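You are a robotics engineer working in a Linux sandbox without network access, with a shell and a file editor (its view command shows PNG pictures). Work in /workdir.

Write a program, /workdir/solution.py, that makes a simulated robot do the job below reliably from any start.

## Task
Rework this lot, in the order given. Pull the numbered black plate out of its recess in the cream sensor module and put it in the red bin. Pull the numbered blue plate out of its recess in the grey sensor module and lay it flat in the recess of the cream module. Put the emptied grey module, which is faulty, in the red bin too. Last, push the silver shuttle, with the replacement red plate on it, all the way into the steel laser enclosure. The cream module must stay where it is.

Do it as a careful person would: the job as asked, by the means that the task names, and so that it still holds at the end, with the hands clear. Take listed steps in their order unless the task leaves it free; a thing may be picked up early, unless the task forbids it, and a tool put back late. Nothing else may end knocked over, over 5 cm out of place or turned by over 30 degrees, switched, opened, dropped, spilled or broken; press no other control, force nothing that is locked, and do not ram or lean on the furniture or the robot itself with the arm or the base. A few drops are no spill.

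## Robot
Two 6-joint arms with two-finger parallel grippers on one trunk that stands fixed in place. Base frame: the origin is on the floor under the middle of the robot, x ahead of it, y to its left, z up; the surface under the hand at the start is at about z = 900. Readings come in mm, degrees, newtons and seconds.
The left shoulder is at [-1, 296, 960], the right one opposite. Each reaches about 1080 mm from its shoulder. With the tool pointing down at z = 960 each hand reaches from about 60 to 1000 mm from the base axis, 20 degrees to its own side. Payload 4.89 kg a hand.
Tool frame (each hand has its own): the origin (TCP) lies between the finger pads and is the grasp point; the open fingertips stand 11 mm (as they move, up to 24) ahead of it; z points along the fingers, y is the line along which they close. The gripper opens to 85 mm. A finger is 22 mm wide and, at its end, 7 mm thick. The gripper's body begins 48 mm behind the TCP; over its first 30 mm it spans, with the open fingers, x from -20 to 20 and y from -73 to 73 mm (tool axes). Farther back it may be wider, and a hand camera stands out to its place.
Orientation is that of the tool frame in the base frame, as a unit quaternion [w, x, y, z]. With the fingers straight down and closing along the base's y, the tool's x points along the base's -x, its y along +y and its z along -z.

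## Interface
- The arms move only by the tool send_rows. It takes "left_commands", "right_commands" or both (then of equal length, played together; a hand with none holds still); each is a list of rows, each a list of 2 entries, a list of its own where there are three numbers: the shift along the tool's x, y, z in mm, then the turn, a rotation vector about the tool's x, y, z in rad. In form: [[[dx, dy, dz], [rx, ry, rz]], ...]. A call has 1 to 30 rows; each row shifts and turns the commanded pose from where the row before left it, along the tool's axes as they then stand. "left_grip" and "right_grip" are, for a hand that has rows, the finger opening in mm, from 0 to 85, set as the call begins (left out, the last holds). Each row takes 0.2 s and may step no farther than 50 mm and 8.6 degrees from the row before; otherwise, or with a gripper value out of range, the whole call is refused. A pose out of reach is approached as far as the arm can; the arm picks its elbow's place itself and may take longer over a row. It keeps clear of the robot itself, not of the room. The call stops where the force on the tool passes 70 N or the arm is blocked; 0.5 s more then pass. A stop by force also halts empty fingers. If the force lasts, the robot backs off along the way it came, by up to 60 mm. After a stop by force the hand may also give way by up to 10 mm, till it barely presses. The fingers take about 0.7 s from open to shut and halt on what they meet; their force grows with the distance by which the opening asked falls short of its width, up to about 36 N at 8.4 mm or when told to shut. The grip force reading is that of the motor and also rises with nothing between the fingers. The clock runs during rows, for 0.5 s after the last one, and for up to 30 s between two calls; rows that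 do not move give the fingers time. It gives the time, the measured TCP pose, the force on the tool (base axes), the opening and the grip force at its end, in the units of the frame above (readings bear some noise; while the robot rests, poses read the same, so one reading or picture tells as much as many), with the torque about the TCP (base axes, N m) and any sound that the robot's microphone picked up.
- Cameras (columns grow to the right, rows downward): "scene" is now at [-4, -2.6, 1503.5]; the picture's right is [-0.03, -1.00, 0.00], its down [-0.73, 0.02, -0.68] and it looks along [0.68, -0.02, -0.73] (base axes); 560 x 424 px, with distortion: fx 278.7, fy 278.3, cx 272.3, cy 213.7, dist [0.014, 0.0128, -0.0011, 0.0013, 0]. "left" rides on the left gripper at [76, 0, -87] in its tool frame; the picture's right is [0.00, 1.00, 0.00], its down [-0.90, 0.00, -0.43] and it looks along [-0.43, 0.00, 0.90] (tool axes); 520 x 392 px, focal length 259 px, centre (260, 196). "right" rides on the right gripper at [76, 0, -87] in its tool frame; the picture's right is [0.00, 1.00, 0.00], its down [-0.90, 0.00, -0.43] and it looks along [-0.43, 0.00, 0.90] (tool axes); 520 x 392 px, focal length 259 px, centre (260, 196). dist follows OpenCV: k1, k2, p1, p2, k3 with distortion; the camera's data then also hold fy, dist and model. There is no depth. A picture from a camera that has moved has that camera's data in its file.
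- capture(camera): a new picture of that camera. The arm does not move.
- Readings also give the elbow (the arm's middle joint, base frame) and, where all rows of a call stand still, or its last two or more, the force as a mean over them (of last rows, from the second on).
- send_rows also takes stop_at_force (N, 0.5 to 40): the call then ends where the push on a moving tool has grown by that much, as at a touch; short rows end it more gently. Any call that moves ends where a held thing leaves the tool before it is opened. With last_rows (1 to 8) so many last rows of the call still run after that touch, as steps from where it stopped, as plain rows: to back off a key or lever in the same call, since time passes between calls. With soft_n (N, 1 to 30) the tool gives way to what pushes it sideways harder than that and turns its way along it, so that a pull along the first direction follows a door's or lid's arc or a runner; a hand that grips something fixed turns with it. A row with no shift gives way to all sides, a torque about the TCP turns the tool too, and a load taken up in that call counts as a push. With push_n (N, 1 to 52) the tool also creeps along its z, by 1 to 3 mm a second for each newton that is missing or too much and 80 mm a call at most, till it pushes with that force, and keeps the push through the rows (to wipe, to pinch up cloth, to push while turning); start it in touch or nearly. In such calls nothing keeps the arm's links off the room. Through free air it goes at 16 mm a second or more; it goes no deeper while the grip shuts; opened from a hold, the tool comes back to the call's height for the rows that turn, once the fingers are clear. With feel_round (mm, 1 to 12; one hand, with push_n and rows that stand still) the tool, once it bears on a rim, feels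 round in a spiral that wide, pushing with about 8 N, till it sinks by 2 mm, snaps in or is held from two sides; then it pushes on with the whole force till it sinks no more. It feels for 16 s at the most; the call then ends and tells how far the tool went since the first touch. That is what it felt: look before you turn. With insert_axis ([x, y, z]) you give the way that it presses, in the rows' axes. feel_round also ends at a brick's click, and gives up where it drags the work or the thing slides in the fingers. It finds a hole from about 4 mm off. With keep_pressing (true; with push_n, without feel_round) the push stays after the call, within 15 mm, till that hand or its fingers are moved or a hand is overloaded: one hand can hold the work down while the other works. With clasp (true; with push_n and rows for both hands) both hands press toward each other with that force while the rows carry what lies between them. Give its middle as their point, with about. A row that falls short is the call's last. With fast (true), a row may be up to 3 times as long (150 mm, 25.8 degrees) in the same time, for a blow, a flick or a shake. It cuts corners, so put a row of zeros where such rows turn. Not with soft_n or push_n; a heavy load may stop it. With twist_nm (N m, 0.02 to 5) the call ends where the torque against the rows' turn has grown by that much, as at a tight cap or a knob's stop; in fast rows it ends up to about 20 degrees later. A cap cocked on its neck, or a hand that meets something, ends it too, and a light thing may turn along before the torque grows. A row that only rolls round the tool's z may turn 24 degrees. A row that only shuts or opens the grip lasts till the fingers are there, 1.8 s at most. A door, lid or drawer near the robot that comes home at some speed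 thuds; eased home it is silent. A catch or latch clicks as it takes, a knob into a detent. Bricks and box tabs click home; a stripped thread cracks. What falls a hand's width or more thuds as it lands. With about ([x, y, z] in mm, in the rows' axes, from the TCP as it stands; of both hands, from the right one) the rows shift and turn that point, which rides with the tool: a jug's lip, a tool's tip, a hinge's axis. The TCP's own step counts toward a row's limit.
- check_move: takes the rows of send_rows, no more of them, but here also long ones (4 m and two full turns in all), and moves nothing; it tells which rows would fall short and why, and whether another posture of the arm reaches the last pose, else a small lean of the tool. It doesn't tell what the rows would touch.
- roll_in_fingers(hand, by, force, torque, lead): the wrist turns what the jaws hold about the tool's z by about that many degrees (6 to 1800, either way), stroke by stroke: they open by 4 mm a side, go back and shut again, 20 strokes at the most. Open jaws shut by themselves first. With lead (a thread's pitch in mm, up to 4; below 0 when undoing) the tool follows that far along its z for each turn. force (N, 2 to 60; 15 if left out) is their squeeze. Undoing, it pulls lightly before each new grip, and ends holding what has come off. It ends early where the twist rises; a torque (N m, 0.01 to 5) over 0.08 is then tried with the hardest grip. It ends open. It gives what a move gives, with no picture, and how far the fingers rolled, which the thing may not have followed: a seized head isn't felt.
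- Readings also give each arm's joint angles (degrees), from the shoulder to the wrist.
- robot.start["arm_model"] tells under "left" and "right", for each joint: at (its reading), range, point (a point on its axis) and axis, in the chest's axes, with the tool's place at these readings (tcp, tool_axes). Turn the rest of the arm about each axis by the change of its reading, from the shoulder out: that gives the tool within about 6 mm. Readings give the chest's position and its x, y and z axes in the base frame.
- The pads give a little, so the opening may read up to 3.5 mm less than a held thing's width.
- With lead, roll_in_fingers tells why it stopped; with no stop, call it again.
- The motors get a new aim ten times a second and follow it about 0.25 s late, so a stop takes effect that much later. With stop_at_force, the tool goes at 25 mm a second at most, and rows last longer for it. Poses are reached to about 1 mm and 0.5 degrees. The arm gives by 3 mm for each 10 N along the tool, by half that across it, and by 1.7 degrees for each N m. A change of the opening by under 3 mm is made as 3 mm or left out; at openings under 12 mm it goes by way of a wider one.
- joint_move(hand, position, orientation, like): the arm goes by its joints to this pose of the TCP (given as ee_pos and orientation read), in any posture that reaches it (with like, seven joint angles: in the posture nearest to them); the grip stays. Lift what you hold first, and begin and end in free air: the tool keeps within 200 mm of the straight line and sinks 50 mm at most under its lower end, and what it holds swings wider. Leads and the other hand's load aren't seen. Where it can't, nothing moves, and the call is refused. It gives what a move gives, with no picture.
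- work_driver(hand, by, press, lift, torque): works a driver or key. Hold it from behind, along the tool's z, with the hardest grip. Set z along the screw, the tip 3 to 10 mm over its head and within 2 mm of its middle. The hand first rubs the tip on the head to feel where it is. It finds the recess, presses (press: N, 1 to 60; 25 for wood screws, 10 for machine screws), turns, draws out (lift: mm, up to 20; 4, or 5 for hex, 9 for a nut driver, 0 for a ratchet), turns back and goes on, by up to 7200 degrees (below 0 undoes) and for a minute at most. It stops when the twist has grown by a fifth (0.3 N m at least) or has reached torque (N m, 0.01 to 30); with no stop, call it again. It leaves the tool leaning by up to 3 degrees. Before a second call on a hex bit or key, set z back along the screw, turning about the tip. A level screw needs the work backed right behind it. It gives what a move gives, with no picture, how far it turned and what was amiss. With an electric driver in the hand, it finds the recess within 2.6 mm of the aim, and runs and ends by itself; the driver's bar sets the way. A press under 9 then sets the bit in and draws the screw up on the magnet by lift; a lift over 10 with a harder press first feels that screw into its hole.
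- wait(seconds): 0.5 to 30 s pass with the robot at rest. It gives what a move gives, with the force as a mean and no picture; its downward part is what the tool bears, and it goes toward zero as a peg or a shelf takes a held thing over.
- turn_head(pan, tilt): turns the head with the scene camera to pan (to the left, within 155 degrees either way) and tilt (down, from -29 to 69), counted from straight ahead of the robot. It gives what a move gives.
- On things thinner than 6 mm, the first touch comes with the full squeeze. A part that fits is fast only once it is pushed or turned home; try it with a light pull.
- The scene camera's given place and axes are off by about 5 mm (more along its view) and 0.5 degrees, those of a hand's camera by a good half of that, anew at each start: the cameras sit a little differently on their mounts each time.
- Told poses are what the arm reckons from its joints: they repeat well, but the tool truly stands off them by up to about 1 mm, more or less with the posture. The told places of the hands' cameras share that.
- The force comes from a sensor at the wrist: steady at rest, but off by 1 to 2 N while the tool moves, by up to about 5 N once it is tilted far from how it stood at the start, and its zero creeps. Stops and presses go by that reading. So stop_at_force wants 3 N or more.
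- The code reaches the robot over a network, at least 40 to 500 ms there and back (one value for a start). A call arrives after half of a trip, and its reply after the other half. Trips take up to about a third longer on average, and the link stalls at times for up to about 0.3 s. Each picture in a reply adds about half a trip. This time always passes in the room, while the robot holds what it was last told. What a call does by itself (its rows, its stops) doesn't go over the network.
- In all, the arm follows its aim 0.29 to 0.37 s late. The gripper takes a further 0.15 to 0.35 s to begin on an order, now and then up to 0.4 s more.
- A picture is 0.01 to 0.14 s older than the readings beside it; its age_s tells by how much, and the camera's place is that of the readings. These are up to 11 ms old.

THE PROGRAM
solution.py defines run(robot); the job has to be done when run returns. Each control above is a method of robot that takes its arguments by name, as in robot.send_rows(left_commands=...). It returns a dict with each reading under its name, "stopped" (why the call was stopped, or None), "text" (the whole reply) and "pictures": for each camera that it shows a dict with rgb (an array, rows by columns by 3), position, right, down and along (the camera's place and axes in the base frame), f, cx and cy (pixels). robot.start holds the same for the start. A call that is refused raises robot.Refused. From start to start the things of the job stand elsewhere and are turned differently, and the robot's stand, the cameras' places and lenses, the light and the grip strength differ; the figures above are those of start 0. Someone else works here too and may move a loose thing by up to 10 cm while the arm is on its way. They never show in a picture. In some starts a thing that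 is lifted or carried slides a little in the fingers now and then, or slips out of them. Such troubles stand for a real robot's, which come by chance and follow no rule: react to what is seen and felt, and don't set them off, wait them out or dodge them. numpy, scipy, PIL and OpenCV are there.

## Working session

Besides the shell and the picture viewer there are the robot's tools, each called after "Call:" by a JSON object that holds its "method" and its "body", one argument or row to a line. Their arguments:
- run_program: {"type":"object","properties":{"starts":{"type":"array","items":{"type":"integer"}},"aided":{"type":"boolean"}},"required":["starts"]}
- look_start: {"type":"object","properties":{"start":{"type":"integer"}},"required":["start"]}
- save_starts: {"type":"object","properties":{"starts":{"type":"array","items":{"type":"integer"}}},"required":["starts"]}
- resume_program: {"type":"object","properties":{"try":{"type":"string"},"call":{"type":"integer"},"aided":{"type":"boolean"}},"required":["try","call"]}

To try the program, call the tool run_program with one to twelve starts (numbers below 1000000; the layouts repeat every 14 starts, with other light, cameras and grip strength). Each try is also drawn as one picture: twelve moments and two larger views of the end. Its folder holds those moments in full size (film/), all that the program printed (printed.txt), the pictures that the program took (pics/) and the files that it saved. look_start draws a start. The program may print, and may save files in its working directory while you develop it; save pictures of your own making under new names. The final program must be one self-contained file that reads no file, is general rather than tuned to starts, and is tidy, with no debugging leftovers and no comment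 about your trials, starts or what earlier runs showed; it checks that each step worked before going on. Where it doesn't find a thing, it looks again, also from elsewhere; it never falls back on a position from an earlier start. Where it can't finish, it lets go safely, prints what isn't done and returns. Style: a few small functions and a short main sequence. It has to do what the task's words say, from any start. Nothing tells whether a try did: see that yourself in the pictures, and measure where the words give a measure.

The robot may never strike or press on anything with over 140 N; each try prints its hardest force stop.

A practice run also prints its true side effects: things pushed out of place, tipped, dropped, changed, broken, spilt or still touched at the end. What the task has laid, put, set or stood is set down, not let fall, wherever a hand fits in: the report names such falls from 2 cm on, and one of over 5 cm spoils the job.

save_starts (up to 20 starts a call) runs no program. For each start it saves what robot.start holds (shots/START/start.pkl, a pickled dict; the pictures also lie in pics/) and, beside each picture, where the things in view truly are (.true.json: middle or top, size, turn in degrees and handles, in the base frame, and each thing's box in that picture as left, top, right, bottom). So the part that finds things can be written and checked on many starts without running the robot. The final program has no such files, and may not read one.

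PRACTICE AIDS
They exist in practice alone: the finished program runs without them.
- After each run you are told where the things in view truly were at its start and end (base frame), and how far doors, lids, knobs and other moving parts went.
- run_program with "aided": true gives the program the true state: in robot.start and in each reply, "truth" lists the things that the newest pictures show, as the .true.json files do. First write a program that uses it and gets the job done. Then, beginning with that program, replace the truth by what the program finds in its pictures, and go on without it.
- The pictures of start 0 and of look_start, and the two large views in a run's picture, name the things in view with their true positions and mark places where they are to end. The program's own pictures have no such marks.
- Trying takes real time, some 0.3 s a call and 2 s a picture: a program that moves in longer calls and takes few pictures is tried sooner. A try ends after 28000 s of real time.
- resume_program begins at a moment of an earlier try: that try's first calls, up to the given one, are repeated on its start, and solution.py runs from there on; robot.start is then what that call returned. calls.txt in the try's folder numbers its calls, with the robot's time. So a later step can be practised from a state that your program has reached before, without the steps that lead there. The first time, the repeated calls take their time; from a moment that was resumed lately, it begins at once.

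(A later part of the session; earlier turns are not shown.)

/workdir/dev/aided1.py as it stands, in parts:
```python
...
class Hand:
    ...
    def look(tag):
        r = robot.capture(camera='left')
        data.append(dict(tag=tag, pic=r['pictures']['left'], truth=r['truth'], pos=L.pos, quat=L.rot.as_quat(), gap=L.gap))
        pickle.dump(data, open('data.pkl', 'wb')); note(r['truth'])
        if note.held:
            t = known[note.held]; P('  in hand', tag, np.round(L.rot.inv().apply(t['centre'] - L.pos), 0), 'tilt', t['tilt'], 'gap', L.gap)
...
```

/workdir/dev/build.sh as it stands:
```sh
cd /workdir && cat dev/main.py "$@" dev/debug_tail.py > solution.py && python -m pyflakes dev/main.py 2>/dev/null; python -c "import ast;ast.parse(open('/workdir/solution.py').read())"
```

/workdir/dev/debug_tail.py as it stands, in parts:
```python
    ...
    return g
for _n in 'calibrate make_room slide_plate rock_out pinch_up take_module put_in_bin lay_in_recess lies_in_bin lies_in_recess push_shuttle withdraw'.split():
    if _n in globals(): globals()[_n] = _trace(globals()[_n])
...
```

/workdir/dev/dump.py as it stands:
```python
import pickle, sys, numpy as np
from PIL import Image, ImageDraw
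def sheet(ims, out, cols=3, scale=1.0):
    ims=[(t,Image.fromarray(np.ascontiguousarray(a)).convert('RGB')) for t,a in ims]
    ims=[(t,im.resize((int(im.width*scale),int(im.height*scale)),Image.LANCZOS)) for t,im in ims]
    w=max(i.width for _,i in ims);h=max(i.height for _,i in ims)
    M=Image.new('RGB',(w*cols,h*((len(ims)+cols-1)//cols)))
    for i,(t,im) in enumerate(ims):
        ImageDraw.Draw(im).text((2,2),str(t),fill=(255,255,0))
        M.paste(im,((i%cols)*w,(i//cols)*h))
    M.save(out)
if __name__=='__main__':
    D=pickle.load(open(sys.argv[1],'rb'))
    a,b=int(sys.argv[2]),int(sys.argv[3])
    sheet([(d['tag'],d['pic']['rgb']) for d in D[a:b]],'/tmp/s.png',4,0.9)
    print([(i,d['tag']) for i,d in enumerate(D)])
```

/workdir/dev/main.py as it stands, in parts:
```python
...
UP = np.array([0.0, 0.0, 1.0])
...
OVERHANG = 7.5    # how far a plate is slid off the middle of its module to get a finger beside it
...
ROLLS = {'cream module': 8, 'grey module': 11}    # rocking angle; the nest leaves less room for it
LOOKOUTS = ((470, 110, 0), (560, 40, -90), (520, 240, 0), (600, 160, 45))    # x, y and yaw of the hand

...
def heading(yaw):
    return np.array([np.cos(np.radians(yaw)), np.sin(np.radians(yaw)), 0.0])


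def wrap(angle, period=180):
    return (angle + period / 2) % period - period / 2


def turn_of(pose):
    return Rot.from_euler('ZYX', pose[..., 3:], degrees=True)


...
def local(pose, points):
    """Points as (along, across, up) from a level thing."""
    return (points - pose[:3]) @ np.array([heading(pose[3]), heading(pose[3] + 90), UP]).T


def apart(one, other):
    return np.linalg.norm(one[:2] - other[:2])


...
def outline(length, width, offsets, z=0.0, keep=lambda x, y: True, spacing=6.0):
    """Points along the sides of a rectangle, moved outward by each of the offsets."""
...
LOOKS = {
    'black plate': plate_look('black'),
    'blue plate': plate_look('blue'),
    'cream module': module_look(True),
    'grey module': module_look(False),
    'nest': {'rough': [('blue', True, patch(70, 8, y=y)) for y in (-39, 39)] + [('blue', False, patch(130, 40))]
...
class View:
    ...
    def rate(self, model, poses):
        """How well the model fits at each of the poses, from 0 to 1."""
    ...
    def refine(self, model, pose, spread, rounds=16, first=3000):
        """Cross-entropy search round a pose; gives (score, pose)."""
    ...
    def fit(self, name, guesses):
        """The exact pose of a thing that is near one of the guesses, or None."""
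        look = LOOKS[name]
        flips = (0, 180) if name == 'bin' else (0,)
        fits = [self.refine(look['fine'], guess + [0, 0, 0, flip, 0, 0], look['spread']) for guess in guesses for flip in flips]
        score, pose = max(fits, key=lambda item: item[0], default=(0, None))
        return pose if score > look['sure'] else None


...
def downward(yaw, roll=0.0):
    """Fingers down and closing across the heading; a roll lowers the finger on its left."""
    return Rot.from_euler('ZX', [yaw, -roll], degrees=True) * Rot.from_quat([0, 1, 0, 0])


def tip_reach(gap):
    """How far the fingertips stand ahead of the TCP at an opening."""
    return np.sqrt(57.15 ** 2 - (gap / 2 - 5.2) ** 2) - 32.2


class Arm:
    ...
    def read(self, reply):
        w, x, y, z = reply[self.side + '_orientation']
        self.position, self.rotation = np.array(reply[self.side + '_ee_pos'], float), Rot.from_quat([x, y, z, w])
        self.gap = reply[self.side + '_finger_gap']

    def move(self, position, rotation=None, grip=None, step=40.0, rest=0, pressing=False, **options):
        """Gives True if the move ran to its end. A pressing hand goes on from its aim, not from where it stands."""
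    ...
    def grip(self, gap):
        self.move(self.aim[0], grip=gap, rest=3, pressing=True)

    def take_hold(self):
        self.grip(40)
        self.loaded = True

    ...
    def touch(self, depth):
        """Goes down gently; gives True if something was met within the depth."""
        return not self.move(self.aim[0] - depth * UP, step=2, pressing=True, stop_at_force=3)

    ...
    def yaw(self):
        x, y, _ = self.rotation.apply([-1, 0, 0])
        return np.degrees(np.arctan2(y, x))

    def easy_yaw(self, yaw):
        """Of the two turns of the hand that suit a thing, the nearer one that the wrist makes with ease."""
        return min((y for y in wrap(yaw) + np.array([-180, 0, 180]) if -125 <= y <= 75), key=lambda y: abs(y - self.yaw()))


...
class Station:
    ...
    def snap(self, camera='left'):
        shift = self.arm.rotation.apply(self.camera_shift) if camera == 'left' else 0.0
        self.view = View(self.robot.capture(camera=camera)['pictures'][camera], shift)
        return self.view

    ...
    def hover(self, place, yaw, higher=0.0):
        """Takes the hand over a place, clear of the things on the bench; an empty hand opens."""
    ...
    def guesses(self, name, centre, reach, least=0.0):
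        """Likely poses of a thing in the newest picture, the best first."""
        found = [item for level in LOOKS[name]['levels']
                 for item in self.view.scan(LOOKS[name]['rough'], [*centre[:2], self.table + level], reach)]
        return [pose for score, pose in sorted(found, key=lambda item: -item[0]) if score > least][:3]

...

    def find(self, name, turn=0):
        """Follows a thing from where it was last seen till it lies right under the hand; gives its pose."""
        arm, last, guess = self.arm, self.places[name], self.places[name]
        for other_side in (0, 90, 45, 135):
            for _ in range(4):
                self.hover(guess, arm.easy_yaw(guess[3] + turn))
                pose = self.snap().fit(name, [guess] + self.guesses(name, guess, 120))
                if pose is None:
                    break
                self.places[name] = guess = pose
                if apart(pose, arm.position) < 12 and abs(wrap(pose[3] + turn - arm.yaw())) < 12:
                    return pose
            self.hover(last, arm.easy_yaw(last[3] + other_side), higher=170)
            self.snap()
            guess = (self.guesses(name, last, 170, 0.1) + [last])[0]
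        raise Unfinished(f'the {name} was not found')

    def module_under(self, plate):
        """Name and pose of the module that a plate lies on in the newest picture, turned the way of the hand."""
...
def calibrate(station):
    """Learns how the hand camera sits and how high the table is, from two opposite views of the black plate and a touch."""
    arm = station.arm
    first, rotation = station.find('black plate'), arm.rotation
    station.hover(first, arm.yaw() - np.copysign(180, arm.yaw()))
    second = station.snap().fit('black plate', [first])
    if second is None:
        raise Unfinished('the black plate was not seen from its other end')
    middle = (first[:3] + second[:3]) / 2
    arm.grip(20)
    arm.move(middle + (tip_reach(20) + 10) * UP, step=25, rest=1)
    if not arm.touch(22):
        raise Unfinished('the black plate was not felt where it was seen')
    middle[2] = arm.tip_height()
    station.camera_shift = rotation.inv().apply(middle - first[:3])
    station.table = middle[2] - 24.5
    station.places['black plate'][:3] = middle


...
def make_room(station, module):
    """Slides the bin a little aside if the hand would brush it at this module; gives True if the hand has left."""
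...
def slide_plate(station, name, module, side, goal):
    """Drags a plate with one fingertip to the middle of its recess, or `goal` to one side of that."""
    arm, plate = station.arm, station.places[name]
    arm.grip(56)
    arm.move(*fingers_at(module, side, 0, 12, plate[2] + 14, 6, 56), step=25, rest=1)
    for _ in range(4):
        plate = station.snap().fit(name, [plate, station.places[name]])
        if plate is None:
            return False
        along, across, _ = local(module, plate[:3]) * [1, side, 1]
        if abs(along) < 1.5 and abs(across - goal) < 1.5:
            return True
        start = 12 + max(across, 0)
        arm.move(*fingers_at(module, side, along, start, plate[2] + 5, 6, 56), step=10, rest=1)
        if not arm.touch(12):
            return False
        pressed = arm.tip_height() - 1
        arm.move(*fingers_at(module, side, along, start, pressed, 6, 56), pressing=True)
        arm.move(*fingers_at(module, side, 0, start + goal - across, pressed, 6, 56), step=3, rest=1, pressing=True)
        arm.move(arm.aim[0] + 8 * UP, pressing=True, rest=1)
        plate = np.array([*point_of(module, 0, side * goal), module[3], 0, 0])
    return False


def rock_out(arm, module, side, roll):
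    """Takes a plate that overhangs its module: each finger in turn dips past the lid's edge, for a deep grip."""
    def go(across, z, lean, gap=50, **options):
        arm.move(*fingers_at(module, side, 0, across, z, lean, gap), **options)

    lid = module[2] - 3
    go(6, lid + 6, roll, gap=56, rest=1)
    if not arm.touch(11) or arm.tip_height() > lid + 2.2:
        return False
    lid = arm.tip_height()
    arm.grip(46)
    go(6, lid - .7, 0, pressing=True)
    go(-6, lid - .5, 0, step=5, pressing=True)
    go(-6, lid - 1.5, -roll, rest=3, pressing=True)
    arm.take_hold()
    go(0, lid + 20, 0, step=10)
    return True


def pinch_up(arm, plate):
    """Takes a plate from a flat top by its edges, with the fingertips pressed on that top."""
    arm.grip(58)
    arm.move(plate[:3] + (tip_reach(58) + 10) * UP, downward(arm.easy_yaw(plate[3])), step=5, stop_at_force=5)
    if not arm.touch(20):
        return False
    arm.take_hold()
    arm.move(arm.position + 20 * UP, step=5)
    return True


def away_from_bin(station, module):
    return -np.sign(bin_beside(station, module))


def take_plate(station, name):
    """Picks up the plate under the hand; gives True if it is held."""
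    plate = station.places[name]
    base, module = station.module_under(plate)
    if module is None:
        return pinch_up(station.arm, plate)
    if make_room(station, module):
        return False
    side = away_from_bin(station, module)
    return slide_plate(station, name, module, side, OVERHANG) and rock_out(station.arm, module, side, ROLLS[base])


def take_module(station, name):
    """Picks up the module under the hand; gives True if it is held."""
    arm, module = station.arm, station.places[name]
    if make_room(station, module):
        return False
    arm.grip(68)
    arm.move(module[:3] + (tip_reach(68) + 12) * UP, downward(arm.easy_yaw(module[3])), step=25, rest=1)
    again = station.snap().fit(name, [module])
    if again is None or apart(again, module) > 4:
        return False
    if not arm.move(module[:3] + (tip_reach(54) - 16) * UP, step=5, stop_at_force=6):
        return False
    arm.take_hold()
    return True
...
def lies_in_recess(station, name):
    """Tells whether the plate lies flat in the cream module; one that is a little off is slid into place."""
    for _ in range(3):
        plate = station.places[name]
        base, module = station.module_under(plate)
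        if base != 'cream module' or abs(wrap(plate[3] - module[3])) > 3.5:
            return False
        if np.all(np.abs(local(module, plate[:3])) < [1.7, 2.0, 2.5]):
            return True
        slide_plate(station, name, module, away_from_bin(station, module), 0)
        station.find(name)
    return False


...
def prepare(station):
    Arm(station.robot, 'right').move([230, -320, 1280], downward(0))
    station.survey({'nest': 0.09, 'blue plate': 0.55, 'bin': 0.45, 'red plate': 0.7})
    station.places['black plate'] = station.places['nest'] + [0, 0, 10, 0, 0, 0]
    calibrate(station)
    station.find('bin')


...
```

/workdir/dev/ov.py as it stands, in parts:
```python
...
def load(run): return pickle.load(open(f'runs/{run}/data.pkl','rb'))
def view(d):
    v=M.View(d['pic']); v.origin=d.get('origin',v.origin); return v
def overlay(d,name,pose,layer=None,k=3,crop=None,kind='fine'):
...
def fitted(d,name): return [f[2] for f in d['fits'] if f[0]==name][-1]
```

```bash
cd /workdir; cut -c1-170 runs/013_start6/log.txt | head -70; sed -n 352,362p dev/main.py
```

```text
   3.7 calibrate
  13.1   #2 fit black plate [471.1 202.4 929.6  89.6  -0.2   0.2] score 0.65 0.65 0.13 0.11 err [-3.9  1.4  5.1] yaw -0.4 tilt 0
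  20.3   #3 fit black plate [476.8 200.1 927.6  89.7  -0.8  -1.0] score 0.45 err [ 1.8 -0.9  3.1] yaw -0.3 tilt 0
  27.2     stop touch  [474.7 201.1 949.3] gap 19.9 F [-0.6, 0.3, 0.3]
  27.2 shift [-1.0  2.9  5.1] table 900.1 {'nest': array([472.7, 200.2, 914.0,  87.3]), 'blue plate': array([639.7, -26.7, 925.0,  89.4]), 'bin': array([752.4, 248.5, 990
  32.3   #4 fit bin [807.5 260.8 989.3  -2.6   0.0   0.0] score 0.50 0.49 0.46 0.42 err [ 0.5 -0.2 -0.7] yaw -0.6 tilt 0
  35.0   #5 fit bin [796.7 262.1 990.8  -2.7   0.0   0.0] score 0.60 0.60 0.60 0.60 err [-10.3   1.1   0.8] yaw -0.7 tilt 0
  39.6   #6 fit black plate [474.1 201.2 923.7  89.7  -0.4  -0.3] score 0.54 0.54 0.19 0.11 err [-0.9  0.2 -0.8] yaw -0.3 tilt 0
  39.6 lies_in_bin black plate
  39.6   #6 fit bin None score 0.00 0.00 
  39.6 lies_in_bin -> False
  39.6   #6 fit cream module [473.1 202.2 925.1  89.5   0.0   0.0] score 0.44 0.43 err [-1.9  1.2  0.6] yaw -0.5 tilt 0
  39.6 make_room
  39.6 make_room -> False
  39.6 slide_plate black plate -1.0 7.5
  44.8   #7 fit black plate [474.6 201.1 925.1  89.6   0.2   0.4] score 0.66 0.66 err [-0.4  0.1  0.6] yaw -0.4 tilt 0
  48.0     stop touch  [459.9 200.8 941.2] gap 56.3 F [-1.1, -0.2, -0.5]
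  51.8   #8 fit black plate [466.2 202.3 925.0 -90.4  -0.2  -0.2] score 0.63 0.63 err [0.2 0.3 0.5] yaw -0.4 tilt 0
  51.8 slide_plate -> True
  51.8 rock_out -1.0 8
  55.2     stop touch  [464.6 201.9 937.4] gap 56.3 F [-1.2, 0.5, 0.1]
  64.3 rock_out -> True
  64.3 put_in_bin black plate
  68.6     stop stopped in row 10 (left hand): the held thing left the tool; the comma ['heard: thud'] [ 692.2  243.2 1045.6] gap 39.2 F [-0.9, -0.7, -0.6]
  68.6 put_in_bin RAISED Slipped()
  70.4   #9 fit black plate [671.2 238.0 900.8  87.5   0.2   0.3] score 0.52 0.50 0.21 0.19 err [-0.8 -0.0 -1.7] yaw -0.5 tilt 0
  72.5   #10 fit black plate [671.6 237.8 900.7  87.5   0.4   0.6] score 0.46 0.46 0.41 0.12 err [-0.4 -0.2 -1.8] yaw -0.5 tilt 0
  72.5 lies_in_bin black plate
  72.5   #10 fit bin None score 0.27 0.05 
  72.5 lies_in_bin -> False
  72.5   #10 fit cream module None score 0.00 
  72.5   #10 fit grey module None score 0.29 0.28 
  72.5 pinch_up
  78.5     stop touch  [ 671.3  237.4 1009.1] gap 58.1 F [-0.2, -0.7, 0.4]
  79.8     stop touch  [ 671.3  237.4 1009.0] gap 58.1 F [-0.6, -0.3, 0.1]
  83.5 pinch_up RAISED Slipped()
  86.2   #11 fit black plate [671.4 237.7 900.6 -92.6  -1.3  -0.7] score 0.49 0.49 0.49 0.35 err [-0.6 -0.3 -1.9] yaw -0.6 tilt 0
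  86.2 lies_in_bin black plate
  86.2   #11 fit bin None score 0.28 0.07 
  86.2 lies_in_bin -> False
  86.2   #11 fit cream module None score 0.00 
  86.2   #11 fit grey module None score 0.31 0.28 
  86.2 pinch_up
  92.7     stop touch  [ 671.5  237.3 1009.1] gap 58.4 F [-0.2, 0.6, 0.7]
  93.9     stop touch  [ 671.4  237.3 1009.1] gap 58.4 F [-0.2, 0.7, 0.4]
  97.4 pinch_up RAISED Slipped()
 100.1   #12 fit black plate [671.4 237.9 900.9 -92.7   0.2  -3.7] score 0.47 0.47 0.47 0.20 err [-0.6 -0.1 -1.6] yaw -0.7 tilt 0
 100.1 lies_in_bin black plate
 100.1   #12 fit bin None score 0.27 0.07 
 100.1 lies_in_bin -> False
 100.1   #12 fit cream module None score 0.00 
 100.1   #12 fit grey module None score 0.33 0.28 
 100.1 pinch_up
 105.8     stop touch  [ 671.3  237.5 1009.1] gap 58.1 F [-0.5, 0.7, 0.2]
 106.9     stop touch  [ 671.2  237.6 1008.9] gap 58.1 F [-0.1, 0.5, 0.9]
 110.8 pinch_up RAISED Slipped()
 113.6   #13 fit black plate [671.5 237.8 900.9  87.4   1.0   0.5] score 0.48 0.48 0.47 0.15 err [-0.5 -0.2 -1.6] yaw -0.6 tilt 0
 113.6 lies_in_bin black plate
 113.6   #13 fit bin None score 0.27 0.05 
 113.6 lies_in_bin -> False
 113.6   #13 fit cream module None score 0.00 
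 113.6   #13 fit grey module None score 0.33 0.28 
 113.6 pinch_up
 119.6     stop touch  [ 671.5  237.7 1009.0] gap 58.4 F [-0.7, -0.4, 0.7]
 120.8     stop touch  [ 671.4  237.7 1008.9] gap 58.4 F [0.1, 0.0, 0.8]
 124.4 pinch_up RAISED Slipped()
 127.2   #14 fit black plate [671.5 237.7 900.9  87.4   1.2   0.5] score 0.46 0.46 0.44 0.14 err [-0.5 -0.3 -1.6] yaw -0.6 tilt 0
 127.2 lies_in_bin black plate
 127.2   #14 fit bin None score 0.28 0.08 
 127.2 lies_in_bin -> False
                return name, module
        return None, None

    def in_hand(self, name):
        """The pose of the held thing in the newest picture; unseen, it is taken to sit in the middle of the grip."""
        guesses = [np.array([*self.arm.position - depth * UP, self.arm.yaw(), 0, 0]) for depth in (12, 6, 18)]
        pose = self.view.fit(name, guesses)
        return guesses[0] if pose is None else pose


def calibrate(station):
```

```bash
cd /workdir; cat dev/x_drop.py; cat dev/ov.py; ls runs/013_start6 runs/013_start6/film; sed -n 1,200p runs/013_start6/calls.txt | cut -c1-110 | sed -n 25,60p
```

```text
def run(robot):
    np.set_printoptions(precision=1, suppress=True, floatmode='fixed')
    arm = Arm(robot, 'left'); out = []
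    def note():
        T = robot.capture(camera='left')['truth']
        t = min([t for t in T if t['name'] == 'marked plate'], key=lambda t: np.linalg.norm(arm.position - t['centre']))
        out.append(f"{arm.position} in hand {arm.rotation.inv().apply(t['centre'] - arm.position)} tilt {t['tilt']} gap {arm.gap}")
    note()
    for z in (1000, 1045):
        arm.move([*arm.position[:2], z], step=20); note()
    p0 = arm.position.copy()
    for k in range(1, 7):
        arm.move(p0 + (np.array([797, 262, 1045]) - p0) * k / 6, step=25); note()
        if arm.gap < 47: break
    print('\n'.join(out))
import pickle,sys,importlib,numpy as np,cv2
sys.path.insert(0,'dev')
import main as M
from dump import sheet
def load(run): return pickle.load(open(f'runs/{run}/data.pkl','rb'))
def view(d):
    v=M.View(d['pic']); v.origin=d.get('origin',v.origin); return v
def overlay(d,name,pose,layer=None,k=3,crop=None,kind='fine'):
    v=view(d)
    im=d['pic']['rgb'] if layer is None else cv2.cvtColor((v.layers[layer]*255).astype(np.uint8),cv2.COLOR_GRAY2RGB)
    im=cv2.resize(im,None,fx=k,fy=k,interpolation=cv2.INTER_CUBIC);allp=[]
    if pose is not None:
      for l,w,p in M.LOOKS[name][kind]:
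        q=(pose[:3]+M.turn_of(pose).apply(p)-v.origin)@v.matrix.T;q=(q[:,:2]/q[:,2:]+.5)*k-.5;allp.append(q)
        for a in q: cv2.circle(im,tuple(np.round(a).astype(int)),1,(255,255,0) if w else (255,0,255),-1)
    if crop: x0,y0,x1,y1=crop;im=im[y0*k:y1*k,x0*k:x1*k]
    return im
def fitted(d,name): return [f[2] for f in d['fits'] if f[0]==name][-1]
runs/013_start6:
calls.txt
data.pkl
film
film.png
log.txt
pics
printed.txt
solution.py

runs/013_start6/film:
00_0s.png
01_17s.png
02_35s.png
03_49s.png
04_61s.png
05_72s.png
06_90s.png
07_103s.png
08_117s.png
09_133s.png
10_160s.png
11_171s.png
25 48.9 s send_rows
26 50.6 s send_rows
27 51.8 s send_rows
28 51.9 s capture
29 53.3 s send_rows
30 55.2 s send_rows
31 57.2 s send_rows
32 58.1 s send_rows
33 59.5 s send_rows
34 61.0 s send_rows
35 63.0 s send_rows
36 64.3 s send_rows
37 66.1 s send_rows
38 68.6 s send_rows
39 70.4 s send_rows
40 70.5 s capture
41 72.5 s send_rows
42 72.6 s capture
43 76.0 s send_rows
44 78.5 s send_rows
45 79.8 s send_rows
46 81.9 s send_rows
47 83.5 s send_rows
48 84.4 s send_rows
49 86.2 s send_rows
50 86.3 s capture
51 90.1 s send_rows
52 92.7 s send_rows
53 93.9 s send_rows
54 95.8 s send_rows
55 97.4 s send_rows
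56 98.3 s send_rows
57 100.1 s send_rows
58 100.2 s capture
59 103.3 s send_rows
60 105.8 s send_rows
```

```bash
cd /workdir; cat dev/dump.py | head -30; cat dev/refit.py; python - <<'E'
import sys; sys.path.insert(0,'dev')
from ov import *
D=load('013_start6')
d=D[5]
p=fitted(d,'bin'); q=p.copy(); q[:3]=[807,261,990]
v=view(d)
print(v.rate(M.LOOKS['bin']['fine'],np.array([p,q])))
a=overlay(d,'bin',p,k=2); b=overlay(d,'bin',q,'red',k=2)
cv2.imwrite('/tmp/a.png',np.hstack([a,b])[:,:,::-1])
E
```

```text
import pickle, sys, numpy as np
from PIL import Image, ImageDraw
def sheet(ims, out, cols=3, scale=1.0):
    ims=[(t,Image.fromarray(np.ascontiguousarray(a)).convert('RGB')) for t,a in ims]
    ims=[(t,im.resize((int(im.width*scale),int(im.height*scale)),Image.LANCZOS)) for t,im in ims]
    w=max(i.width for _,i in ims);h=max(i.height for _,i in ims)
    M=Image.new('RGB',(w*cols,h*((len(ims)+cols-1)//cols)))
    for i,(t,im) in enumerate(ims):
        ImageDraw.Draw(im).text((2,2),str(t),fill=(255,255,0))
        M.paste(im,((i%cols)*w,(i//cols)*h))
    M.save(out)
if __name__=='__main__':
    D=pickle.load(open(sys.argv[1],'rb'))
    a,b=int(sys.argv[2]),int(sys.argv[3])
    sheet([(d['tag'],d['pic']['rgb']) for d in D[a:b]],'/tmp/s.png',4,0.9)
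    print([(i,d['tag']) for i,d in enumerate(D)])
import sys;sys.path.insert(0,'/workdir/dev')
from ov import *
np.set_printoptions(precision=1,suppress=True,floatmode='fixed')
TN = {'black plate': ('marked plate', 1.5), 'blue plate': ('marked plate', 1.5), 'cream module': ('sensor module', 13.5), 'grey module': ('sensor module', 13.5), 'bin': ('reject bin', 45), 'red plate': ('blank plate', 2)}
name=sys.argv[1]
for run in sys.argv[2:]:
  for d in load(run):
    for n,gs,p0 in d['fits'][::-1]:
        if n!=name or (p0 is None and name!='bin'): continue
        v=view(d);L=M.LOOKS[name]
        if name=='cream module': gs=[np.array([*g[:2],924.5,g[3],0,0]) for g in gs]
        fs=sorted([v.refine(L['fine'],g+[0,0,0,f,0,0],L['spread']) for g in gs for f in ((0,180) if name=='bin' else (0,))],key=lambda a:-a[0])
        sc,p=fs[0];ts=[t for t in d['truth'] or [] if t['name']==TN[name][0]]
        if not ts: print(run,d['n'],'no truth',round(sc,2));break
        t=min(ts,key=lambda t:np.linalg.norm(p[:3]-t['centre']))
        other=[s for s,q in fs if abs(M.wrap(q[3]-p[3],360))>90]
        print(run[4:],d['n'],f'{sc:.2f}',f'flip {other[0]:.2f}' if other else '',p[:3]-t['centre']-M.UP*TN[name][1],'yaw',round(M.wrap(p[3]-t['yaw']-90*(name=='bin'),360 if name=='bin' else 180),1));break
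[0.6196694  0.53679997]
```

View /tmp/a.png

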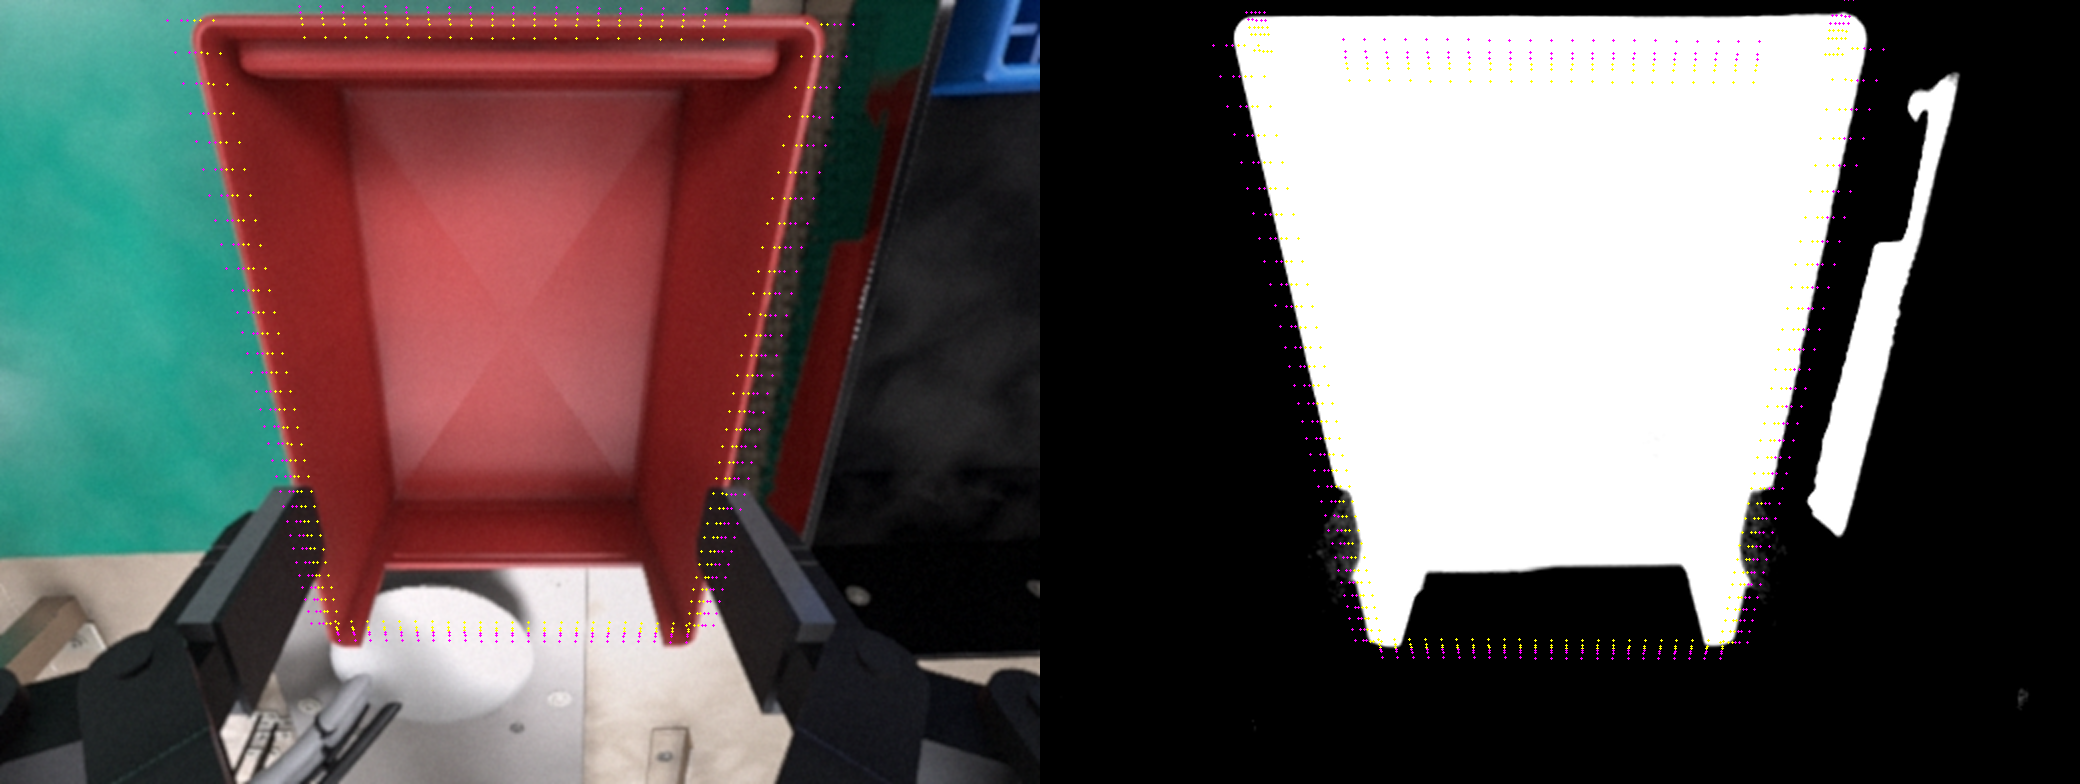

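```bash
cd /workdir; python - <<'E'
import sys; sys.path.insert(0,'dev')
from ov import *
np.set_printoptions(precision=2,suppress=True)
D=load('013_start6')
d=D[5]
print([t for t in d['truth'] if 'bin' in t['name']])
p=fitted(d,'bin'); q=p.copy(); q[:4]=[807,261,990,178]
v=view(d)
L=M.LOOKS['bin']
print(v.rate(L['fine'],np.array([p,q])), v.refine(L['fine'],q,L['spread']))
print(d['fits'])
a=overlay(d,'bin',q,k=2); b=overlay(d,'bin',q,'red',k=2)
cv2.imwrite('/tmp/a.png',np.hstack([a,b])[:,:,::-1])
E
python dev/refit.py bin 010_start0 010_start1 010_start2 010_start3 010_start4 010_start5 013_start13 | head -40
```

```text
[{'name': 'reject bin', 'centre': [807.0, 261.0, 945.0], 'size': [140.0, 200.0, 90.0], 'yaw': 88.0, 'tilt': 0, 'foot_top_z': [900.0, 990.0], 'handles': [[904.0, 257.0, 945.0]]}]
[0.62 0.64] (np.float32(0.79667443), array([805.16, 261.79, 990.58, 177.35,   0.  ,   0.  ]))
[('bin', [array([807.5 , 260.85, 989.29,  -2.59,   0.  ,   0.  ]), array([802.01, 262.27, 990.08,  -2.53,   0.  ,   0.  ]), array([770.88, 262.04, 990.08,  -2.3 ,   0.  ,   0.  ]), array([828.81, 260.78, 990.08,  -2.06,   0.  ,   0.  ])], array([796.67, 262.09, 990.78,  -2.74,   0.  ,   0.  ]))]Traceback (most recent call last):
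  File "/workdir/dev/refit.py", line 8, in <module>
    for n,gs,p0 in d['fits'][::-1]:
                   ~^^^^^^^^
KeyError: 'fits'
```

View /tmp/a.png

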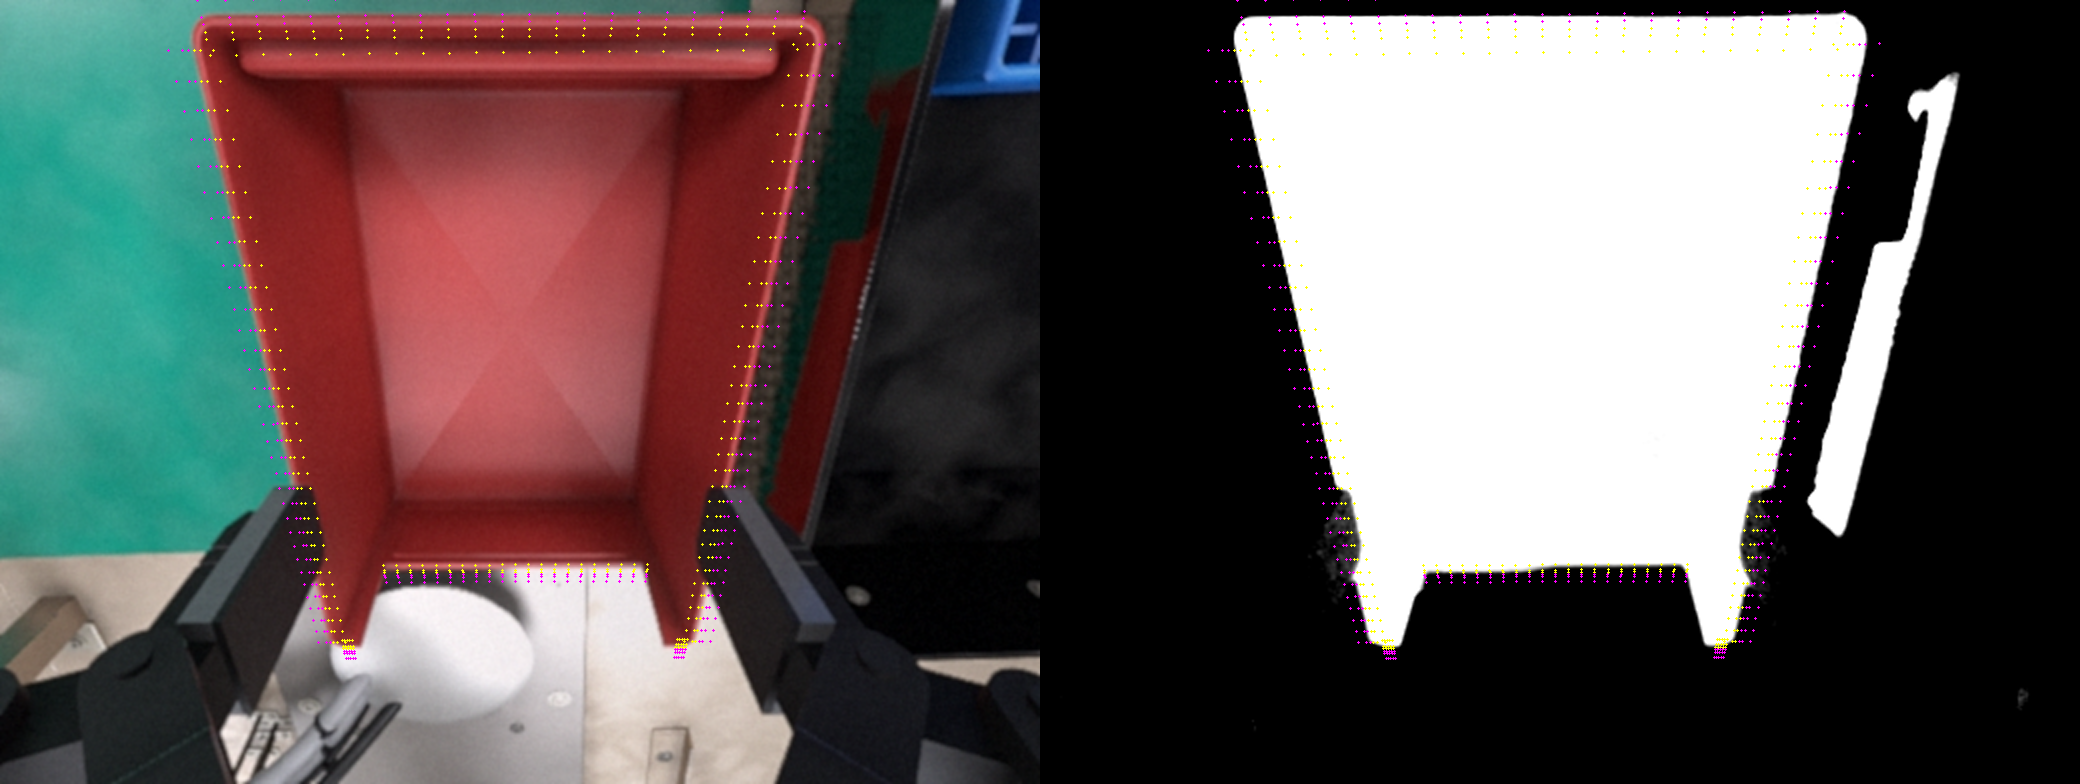

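```bash
cd /workdir; cat runs/014_start6/printed.txt; grep -H -i "left the tool\|slid\|Slipped" runs/01[0-3]_*/log.txt | grep -v slide_plate | cut -c1-200 | head -30; ls runs/011_start0 runs/010_start0
```

```text
[473.0 201.6 960.4] in hand [ 0.3 -0.0 12.4] tilt 2 gap 50.0
[ 473.5  201.6 1000.4] in hand [ 0.3 -0.5 12.4] tilt 2 gap 50.0
[ 473.2  201.6 1045.3] in hand [ 0.3 -0.2 13.3] tilt 2 gap 50.0
[ 526.9  212.3 1044.9] in hand [-0.4  0.0 15.9] tilt 0 gap 50.0
[ 581.3  221.8 1045.3] in hand [ 0.2 -0.3 16.3] tilt 0 gap 50.0
[ 634.4  231.1 1044.2] in hand [ -5.0 -27.1 143.2] tilt 0 gap 39.2
runs/010_start0/log.txt:  STOP stopped in row 2 (left hand): the held thing left the tool; the commanded pose is now the measured one [424.9 200.6 956. ] 39.2 33.5
runs/010_start4/log.txt:  STOP stopped in row 4 (left hand): the held thing left the tool; the commanded pose is now the measured one [ 590.7   29.6 1009.9] 39.2 80.0
runs/013_start6/log.txt:  68.6     stop stopped in row 10 (left hand): the held thing left the tool; the comma ['heard: thud'] [ 692.2  243.2 1045.6] gap 39.2 F [-0.9, -0.7, -0.6]
runs/013_start6/log.txt:  68.6 put_in_bin RAISED Slipped()
runs/013_start6/log.txt:  83.5 pinch_up RAISED Slipped()
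runs/013_start6/log.txt:  97.4 pinch_up RAISED Slipped()
runs/013_start6/log.txt: 110.8 pinch_up RAISED Slipped()
runs/013_start6/log.txt: 124.4 pinch_up RAISED Slipped()
runs/013_start6/log.txt: 138.3 pinch_up RAISED Slipped()
runs/013_start6/log.txt: 151.8 pinch_up RAISED Slipped()
runs/013_start6/log.txt: 165.1 pinch_up RAISED Slipped()
runs/010_start0:
calls.txt
data.pkl
film
film.png
log.txt
pics
printed.txt
solution.py

runs/011_start0:
calls.txt
film
film.png
log.txt
pics
printed.txt
solution.py
```

```bash
cd /workdir; cp dev/main.py dev/main_v1.py; python - <<'E'
s=open('dev/main.py').read()
def rep(a,b,n=1):
    global s
    assert s.count(a)==n,(s.count(a),a)
    s=s.replace(a,b)
rep("""LOOKOUTS = (""","""FOOTPRINTS = {'bin': (101, 71), 'cream module': (92, 46), 'grey module': (72, 28)}    # half length and width
LOOKOUTS = (""")
# fit prefers first guess
rep("""        score, pose = max(fits, key=lambda item: item[0], default=(0, None))
        return pose if score > look['sure'] else None
""","""        score, pose = max(fits, key=lambda item: item[0] + 0.04 * (item is fits[0]))
        return pose if score > look['sure'] else None
""")
rep("""        \"\"\"The exact pose of a thing that is near one of the guesses, or None.\"\"\"""",
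    """        \"\"\"The exact pose of a thing that is near one of the guesses, or None; a close call goes to the first.\"\"\"""")
rep("""    def find(self, name, turn=0):
        \"\"\"Follows a thing from where it was last seen till it lies right under the hand; gives its pose.\"\"\"
        arm, last, guess = self.arm, self.places[name], self.places[name]
        for other_side in (0, 90, 45, 135):
            for _ in range(4):
                self.hover(guess, arm.easy_yaw(guess[3] + turn))
                pose = self.snap().fit(name, [guess] + self.guesses(name, guess, 120))
                if pose is None:
                    break
                self.places[name] = guess = pose
                if apart(pose, arm.position) < 12 and abs(wrap(pose[3] + turn - arm.yaw())) < 12:
                    return pose
""","""    def look_down(self, name, guess, yaw):
        \"\"\"The pose of a thing, or None, from over where it is thought to be; the camera is kept inside a module's ends.\"\"\"
        self.hover(guess[:3] + (-8 if name == 'bin' else 18) * heading(yaw), yaw)
        return self.snap().fit(name, [guess] + self.guesses(name, guess, 120))

    def find(self, name, turn=0):
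        \"\"\"Follows a thing from where it was last seen till it lies right under the hand; gives its pose.\"\"\"
        arm, last, guess = self.arm, self.places[name], self.places[name]
        for other_side in (0, 90, 45, 135):
            for _ in range(4):
                pose = self.look_down(name, guess, arm.easy_yaw(guess[3] + turn))
                if pose is None:
                    break
                if apart(pose, guess) < 12 and abs(wrap(pose[3] - guess[3])) < 12:
                    self.places[name] = pose
                    return pose
                last = guess = pose
""")
rep("""    station.hover(first, arm.yaw() - np.copysign(180, arm.yaw()))
    second = station.snap().fit('black plate', [first])
    if second is None:""","""    second = station.look_down('black plate', first, arm.yaw() - np.copysign(180, arm.yaw()))
    if second is None or apart(first, second) > 20:""")
rep("""    \"\"\"Drags a plate with one fingertip to the middle of its recess, or `goal` to one side of that.\"\"\"""",
    """    \"\"\"Drags a plate with one fingertip till it lies flat in the middle of its recess, or `goal` to one side of that.\"\"\"""")
rep("""        along, across, _ = local(module, plate[:3]) * [1, side, 1]
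        if abs(along) < 1.5 and abs(across - goal) < 1.5:
            return True
""","""        station.places[name] = plate
        along, across, _ = local(module, plate[:3]) * [1, side, 1]
        raised_end = -110 * turn_of(plate).apply(UP) @ heading(module[3])
        if abs(raised_end) > 1.8:
            along = np.sign(raised_end) * max(abs(along), 2.5)
        if abs(along) < 1.5 and abs(across - goal) < 1.5:
            return True
""")
rep("""def rock_out(arm, module, side, roll):""","""def rock_out(arm, module, lid, side, roll):""")
rep("""    lid = module[2] - 3
    go(6, lid + 6""","""    go(6, lid + 6""")
rep("""def pinch_up(arm, plate):
    \"\"\"Takes a plate from a flat top by its edges, with the fingertips pressed on that top.\"\"\"
    arm.grip(58)
    arm.move(plate[:3] + (tip_reach(58) + 10) * UP, downward(arm.easy_yaw(plate[3])), step=5, stop_at_force=5)
    if not arm.touch(20):
        return False
    arm.take_hold()
    arm.move(arm.position + 20 * UP, step=5)
    return True
""","""def pinch_up(arm, plate):
    \"\"\"Takes a plate from a flat top by its edges, with the fingertips pressed on that top.\"\"\"
    arm.move([*plate[:2], arm.position[2]], downward(arm.easy_yaw(plate[3])), grip=58, rest=3)
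    if not arm.move(plate[:3] + (tip_reach(58) + 10) * UP, step=5, stop_at_force=5) or not arm.touch(22):
        return False
    arm.take_hold()
    arm.move(arm.position + 20 * UP, step=5)
    return True


def open_spot(station, name):
    \"\"\"The shortest free slide that takes a thing on the bench to where the hand has room round it.\"\"\"
    pose = station.places[name]

    def room(shift, length, width):
        points = pose[:3] + shift + turn_of(pose).apply(outline(length, width, [0], spacing=12))
        return min((np.abs(local(station.places[other], points)[:, :2]) - half).max(1).min()
                   for other, half in FOOTPRINTS.items() if other != name)

    size = (110, 50) if 'plate' in name else (142, 54)
    tightest = min(room(0, *size), 6) - 2
    for shift in (reach * heading(way) for reach in range(0, 200, 15) for way in range(0, 360, 15)):
        toward_edge = shift[0] < 0 and pose[0] + shift[0] < station.places['nest'][0]
        if not toward_edge and min(room(shift, 50, 136), room(shift, *size)) > 5 \\
                and all(room(shift * share, *size) > tightest for share in (.1, .25, .5, .75)):
            return shift
    return np.zeros(3)


def drag_clear(station, name):
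    \"\"\"Drags a thing out from between others with shut fingertips; gives True if it needed that.\"\"\"
    arm, pose, bin_ = station.arm, station.places[name], station.places['bin']
    shift = open_spot(station, name)
    if not shift.any():
        return False
    along, across, _ = np.abs(local(bin_, pose[:3])) - [99, 70, 0]
    arm.move([*pose[:2], arm.position[2]], downward(arm.easy_yaw(bin_[3] + 90 * (across > along))), grip=0, rest=4)
    if arm.move(pose[:3] + (tip_reach(0) + 12) * UP, step=5, stop_at_force=5) and arm.touch(24):
        arm.move(arm.position + 1.2 * shift, step=5, push_n=6)
        station.places[name] = np.array([*arm.position[:2], station.table + 3 + 24 * ('module' in name), pose[3], 0, 0])
    return True
""")
rep("""    if module is None:
        return pinch_up(station.arm, plate)
""","""    if module is None:
        return not drag_clear(station, name) and pinch_up(station.arm, plate)
""")
rep("""    return slide_plate(station, name, module, side, OVERHANG) and rock_out(station.arm, module, side, ROLLS[base])
""","""    return slide_plate(station, name, module, side, OVERHANG) \\
        and rock_out(station.arm, module, station.places[name][2] - 3, side, ROLLS[base])
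""")
rep("""    if make_room(station, module):
        return False
    arm.grip(68)
""","""    if drag_clear(station, name):
        return False
    arm.grip(68)
""")
rep("""    \"\"\"Tells whether the plate lies flat in the cream module; one that is a little off is slid into place.\"\"\"
    for _ in range(3):
        plate = station.places[name]
        base, module = station.module_under(plate)
        if base != 'cream module' or abs(wrap(plate[3] - module[3])) > 3.5:
            return False
        if np.all(np.abs(local(module, plate[:3])) < [1.7, 2.0, 2.5]):
            return True
        slide_plate(station, name, module, away_from_bin(station, module), 0)
        station.find(name)
    return False
""","""    \"\"\"Tells whether the plate lies flat in the cream module; one that is a little off is slid into place.\"\"\"
    base, module = station.module_under(station.places[name])
    if base != 'cream module':
        return False
    seated = slide_plate(station, name, module, away_from_bin(station, module), 0)
    if seated and abs(wrap(station.places[name][3] - module[3])) < 3:
        return True
    station.find(name)
    return False
""")
rep("""    station.places['black plate'] = station.places['nest'] + [0, 0, 10, 0, 0, 0]
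""","""    station.places['black plate'] = station.places['nest'] + [0, 0, 10, 0, 0, 0]
    station.places['cream module'] = station.places['black plate'].copy()
    station.places['grey module'] = station.places['blue plate'].copy()
""")
open('dev/main.py','w').write(s)
d=open('dev/debug_tail.py').read()
d=d.replace("'calibrate make_room","'calibrate drag_clear make_room")
open('dev/debug_tail.py','w').write(d)
E
sh dev/build.sh; sed -n '/def guesses/,/def survey/p' dev/main.py
```

```text
    def guesses(self, name, centre, reach, least=0.0):
        """Likely poses of a thing in the newest picture, the best first."""
        found = [item for level in LOOKS[name]['levels']
                 for item in self.view.scan(LOOKS[name]['rough'], [*centre[:2], self.table + level], reach)]
        return [pose for score, pose in sorted(found, key=lambda item: -item[0]) if score > least][:3]

    def survey(self, least):
```

Call:
{"method": "run_program", "body": {
  "starts": [6],
  "aided": true
}}

```text
start 6: the program ran to its end; ended at 227 s after 130 calls; force stops 0; side effects: none; picture: runs/016_start6/film.png
truly, at the start (base frame, mm): marked plate middle [475.0, 201.0, 923.0], turned -90.0 degrees; reject bin middle [807.0, 261.0, 945.0], turned 88.0 degrees; marked plate middle [640.0, -20.0, 925.0], turned -90.0 degrees; recess of the cream module top [475.0, 201.0, 922.0], turned -90.0 degrees; sensor module middle [640.0, -20.0, 913.0], turned -90.0 degrees; marking shuttle middle [661.0, -284.0, 948.0], slid to 150.0 (shut 0.0, open 150.0); sensor module middle [475.0, 201.0, 911.0], turned -90.0 degrees; laser shutter middle [664.0, -381.0, 1098.0], slid to 99.2 (shut 0.0, open 100.0); blank plate middle [660.0, -320.0, 955.0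], turned -90.0 degrees
truly, at the end (base frame, mm): reject bin middle [807.0, 261.0, 945.0], turned 88.0 degrees; marked plate middle [474.0, 201.0, 923.0], turned -90.0 degrees; recess of the cream module top [474.0, 201.0, 922.0], turned -90.0 degrees; sensor module middle [808.0, 262.0, 920.0], turned -3.0 degrees; marking shuttle middle [661.0, -401.0, 948.0], slid to 33.2 (shut 0.0, open 150.0); sensor module middle [474.0, 201.0, 911.0], turned -90.0 degrees
truly, parts that move: marking shuttle slides from 0 (shut) to 150 (open) mm: 150 at the start, 33.2 to 150 on the way, 33.2 at the end; laser shutter slides from 0 (shut) to 100 (open) mm: 99.2 at the start, 99.2 to 99.2 on the way, 99.2 at the end; left lid screw of the cream module turns from 0 (shut) to 1800 (open) degrees: 0 at the start, 0 to 0 on the way, 0 at the end; right lid screw of the cream module turns from 0 (shut) to 1800 (open) degrees: 0 at the start, 0 to 0 on the way, 0 at the end; left lid screw of the grey module turns from 0 (shut) to 1800 (open) degrees: 0 at the start, 0 to 0 on the way, 0 at the end; right lid screw of the grey module turns from 0 (shut) to 1800 (open) degrees: 0 at the start, 0 to 0 on the way, 0 at the end
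Stopped: the shuttle did not go all the way in. Not done: shuttle into the enclosure.
```

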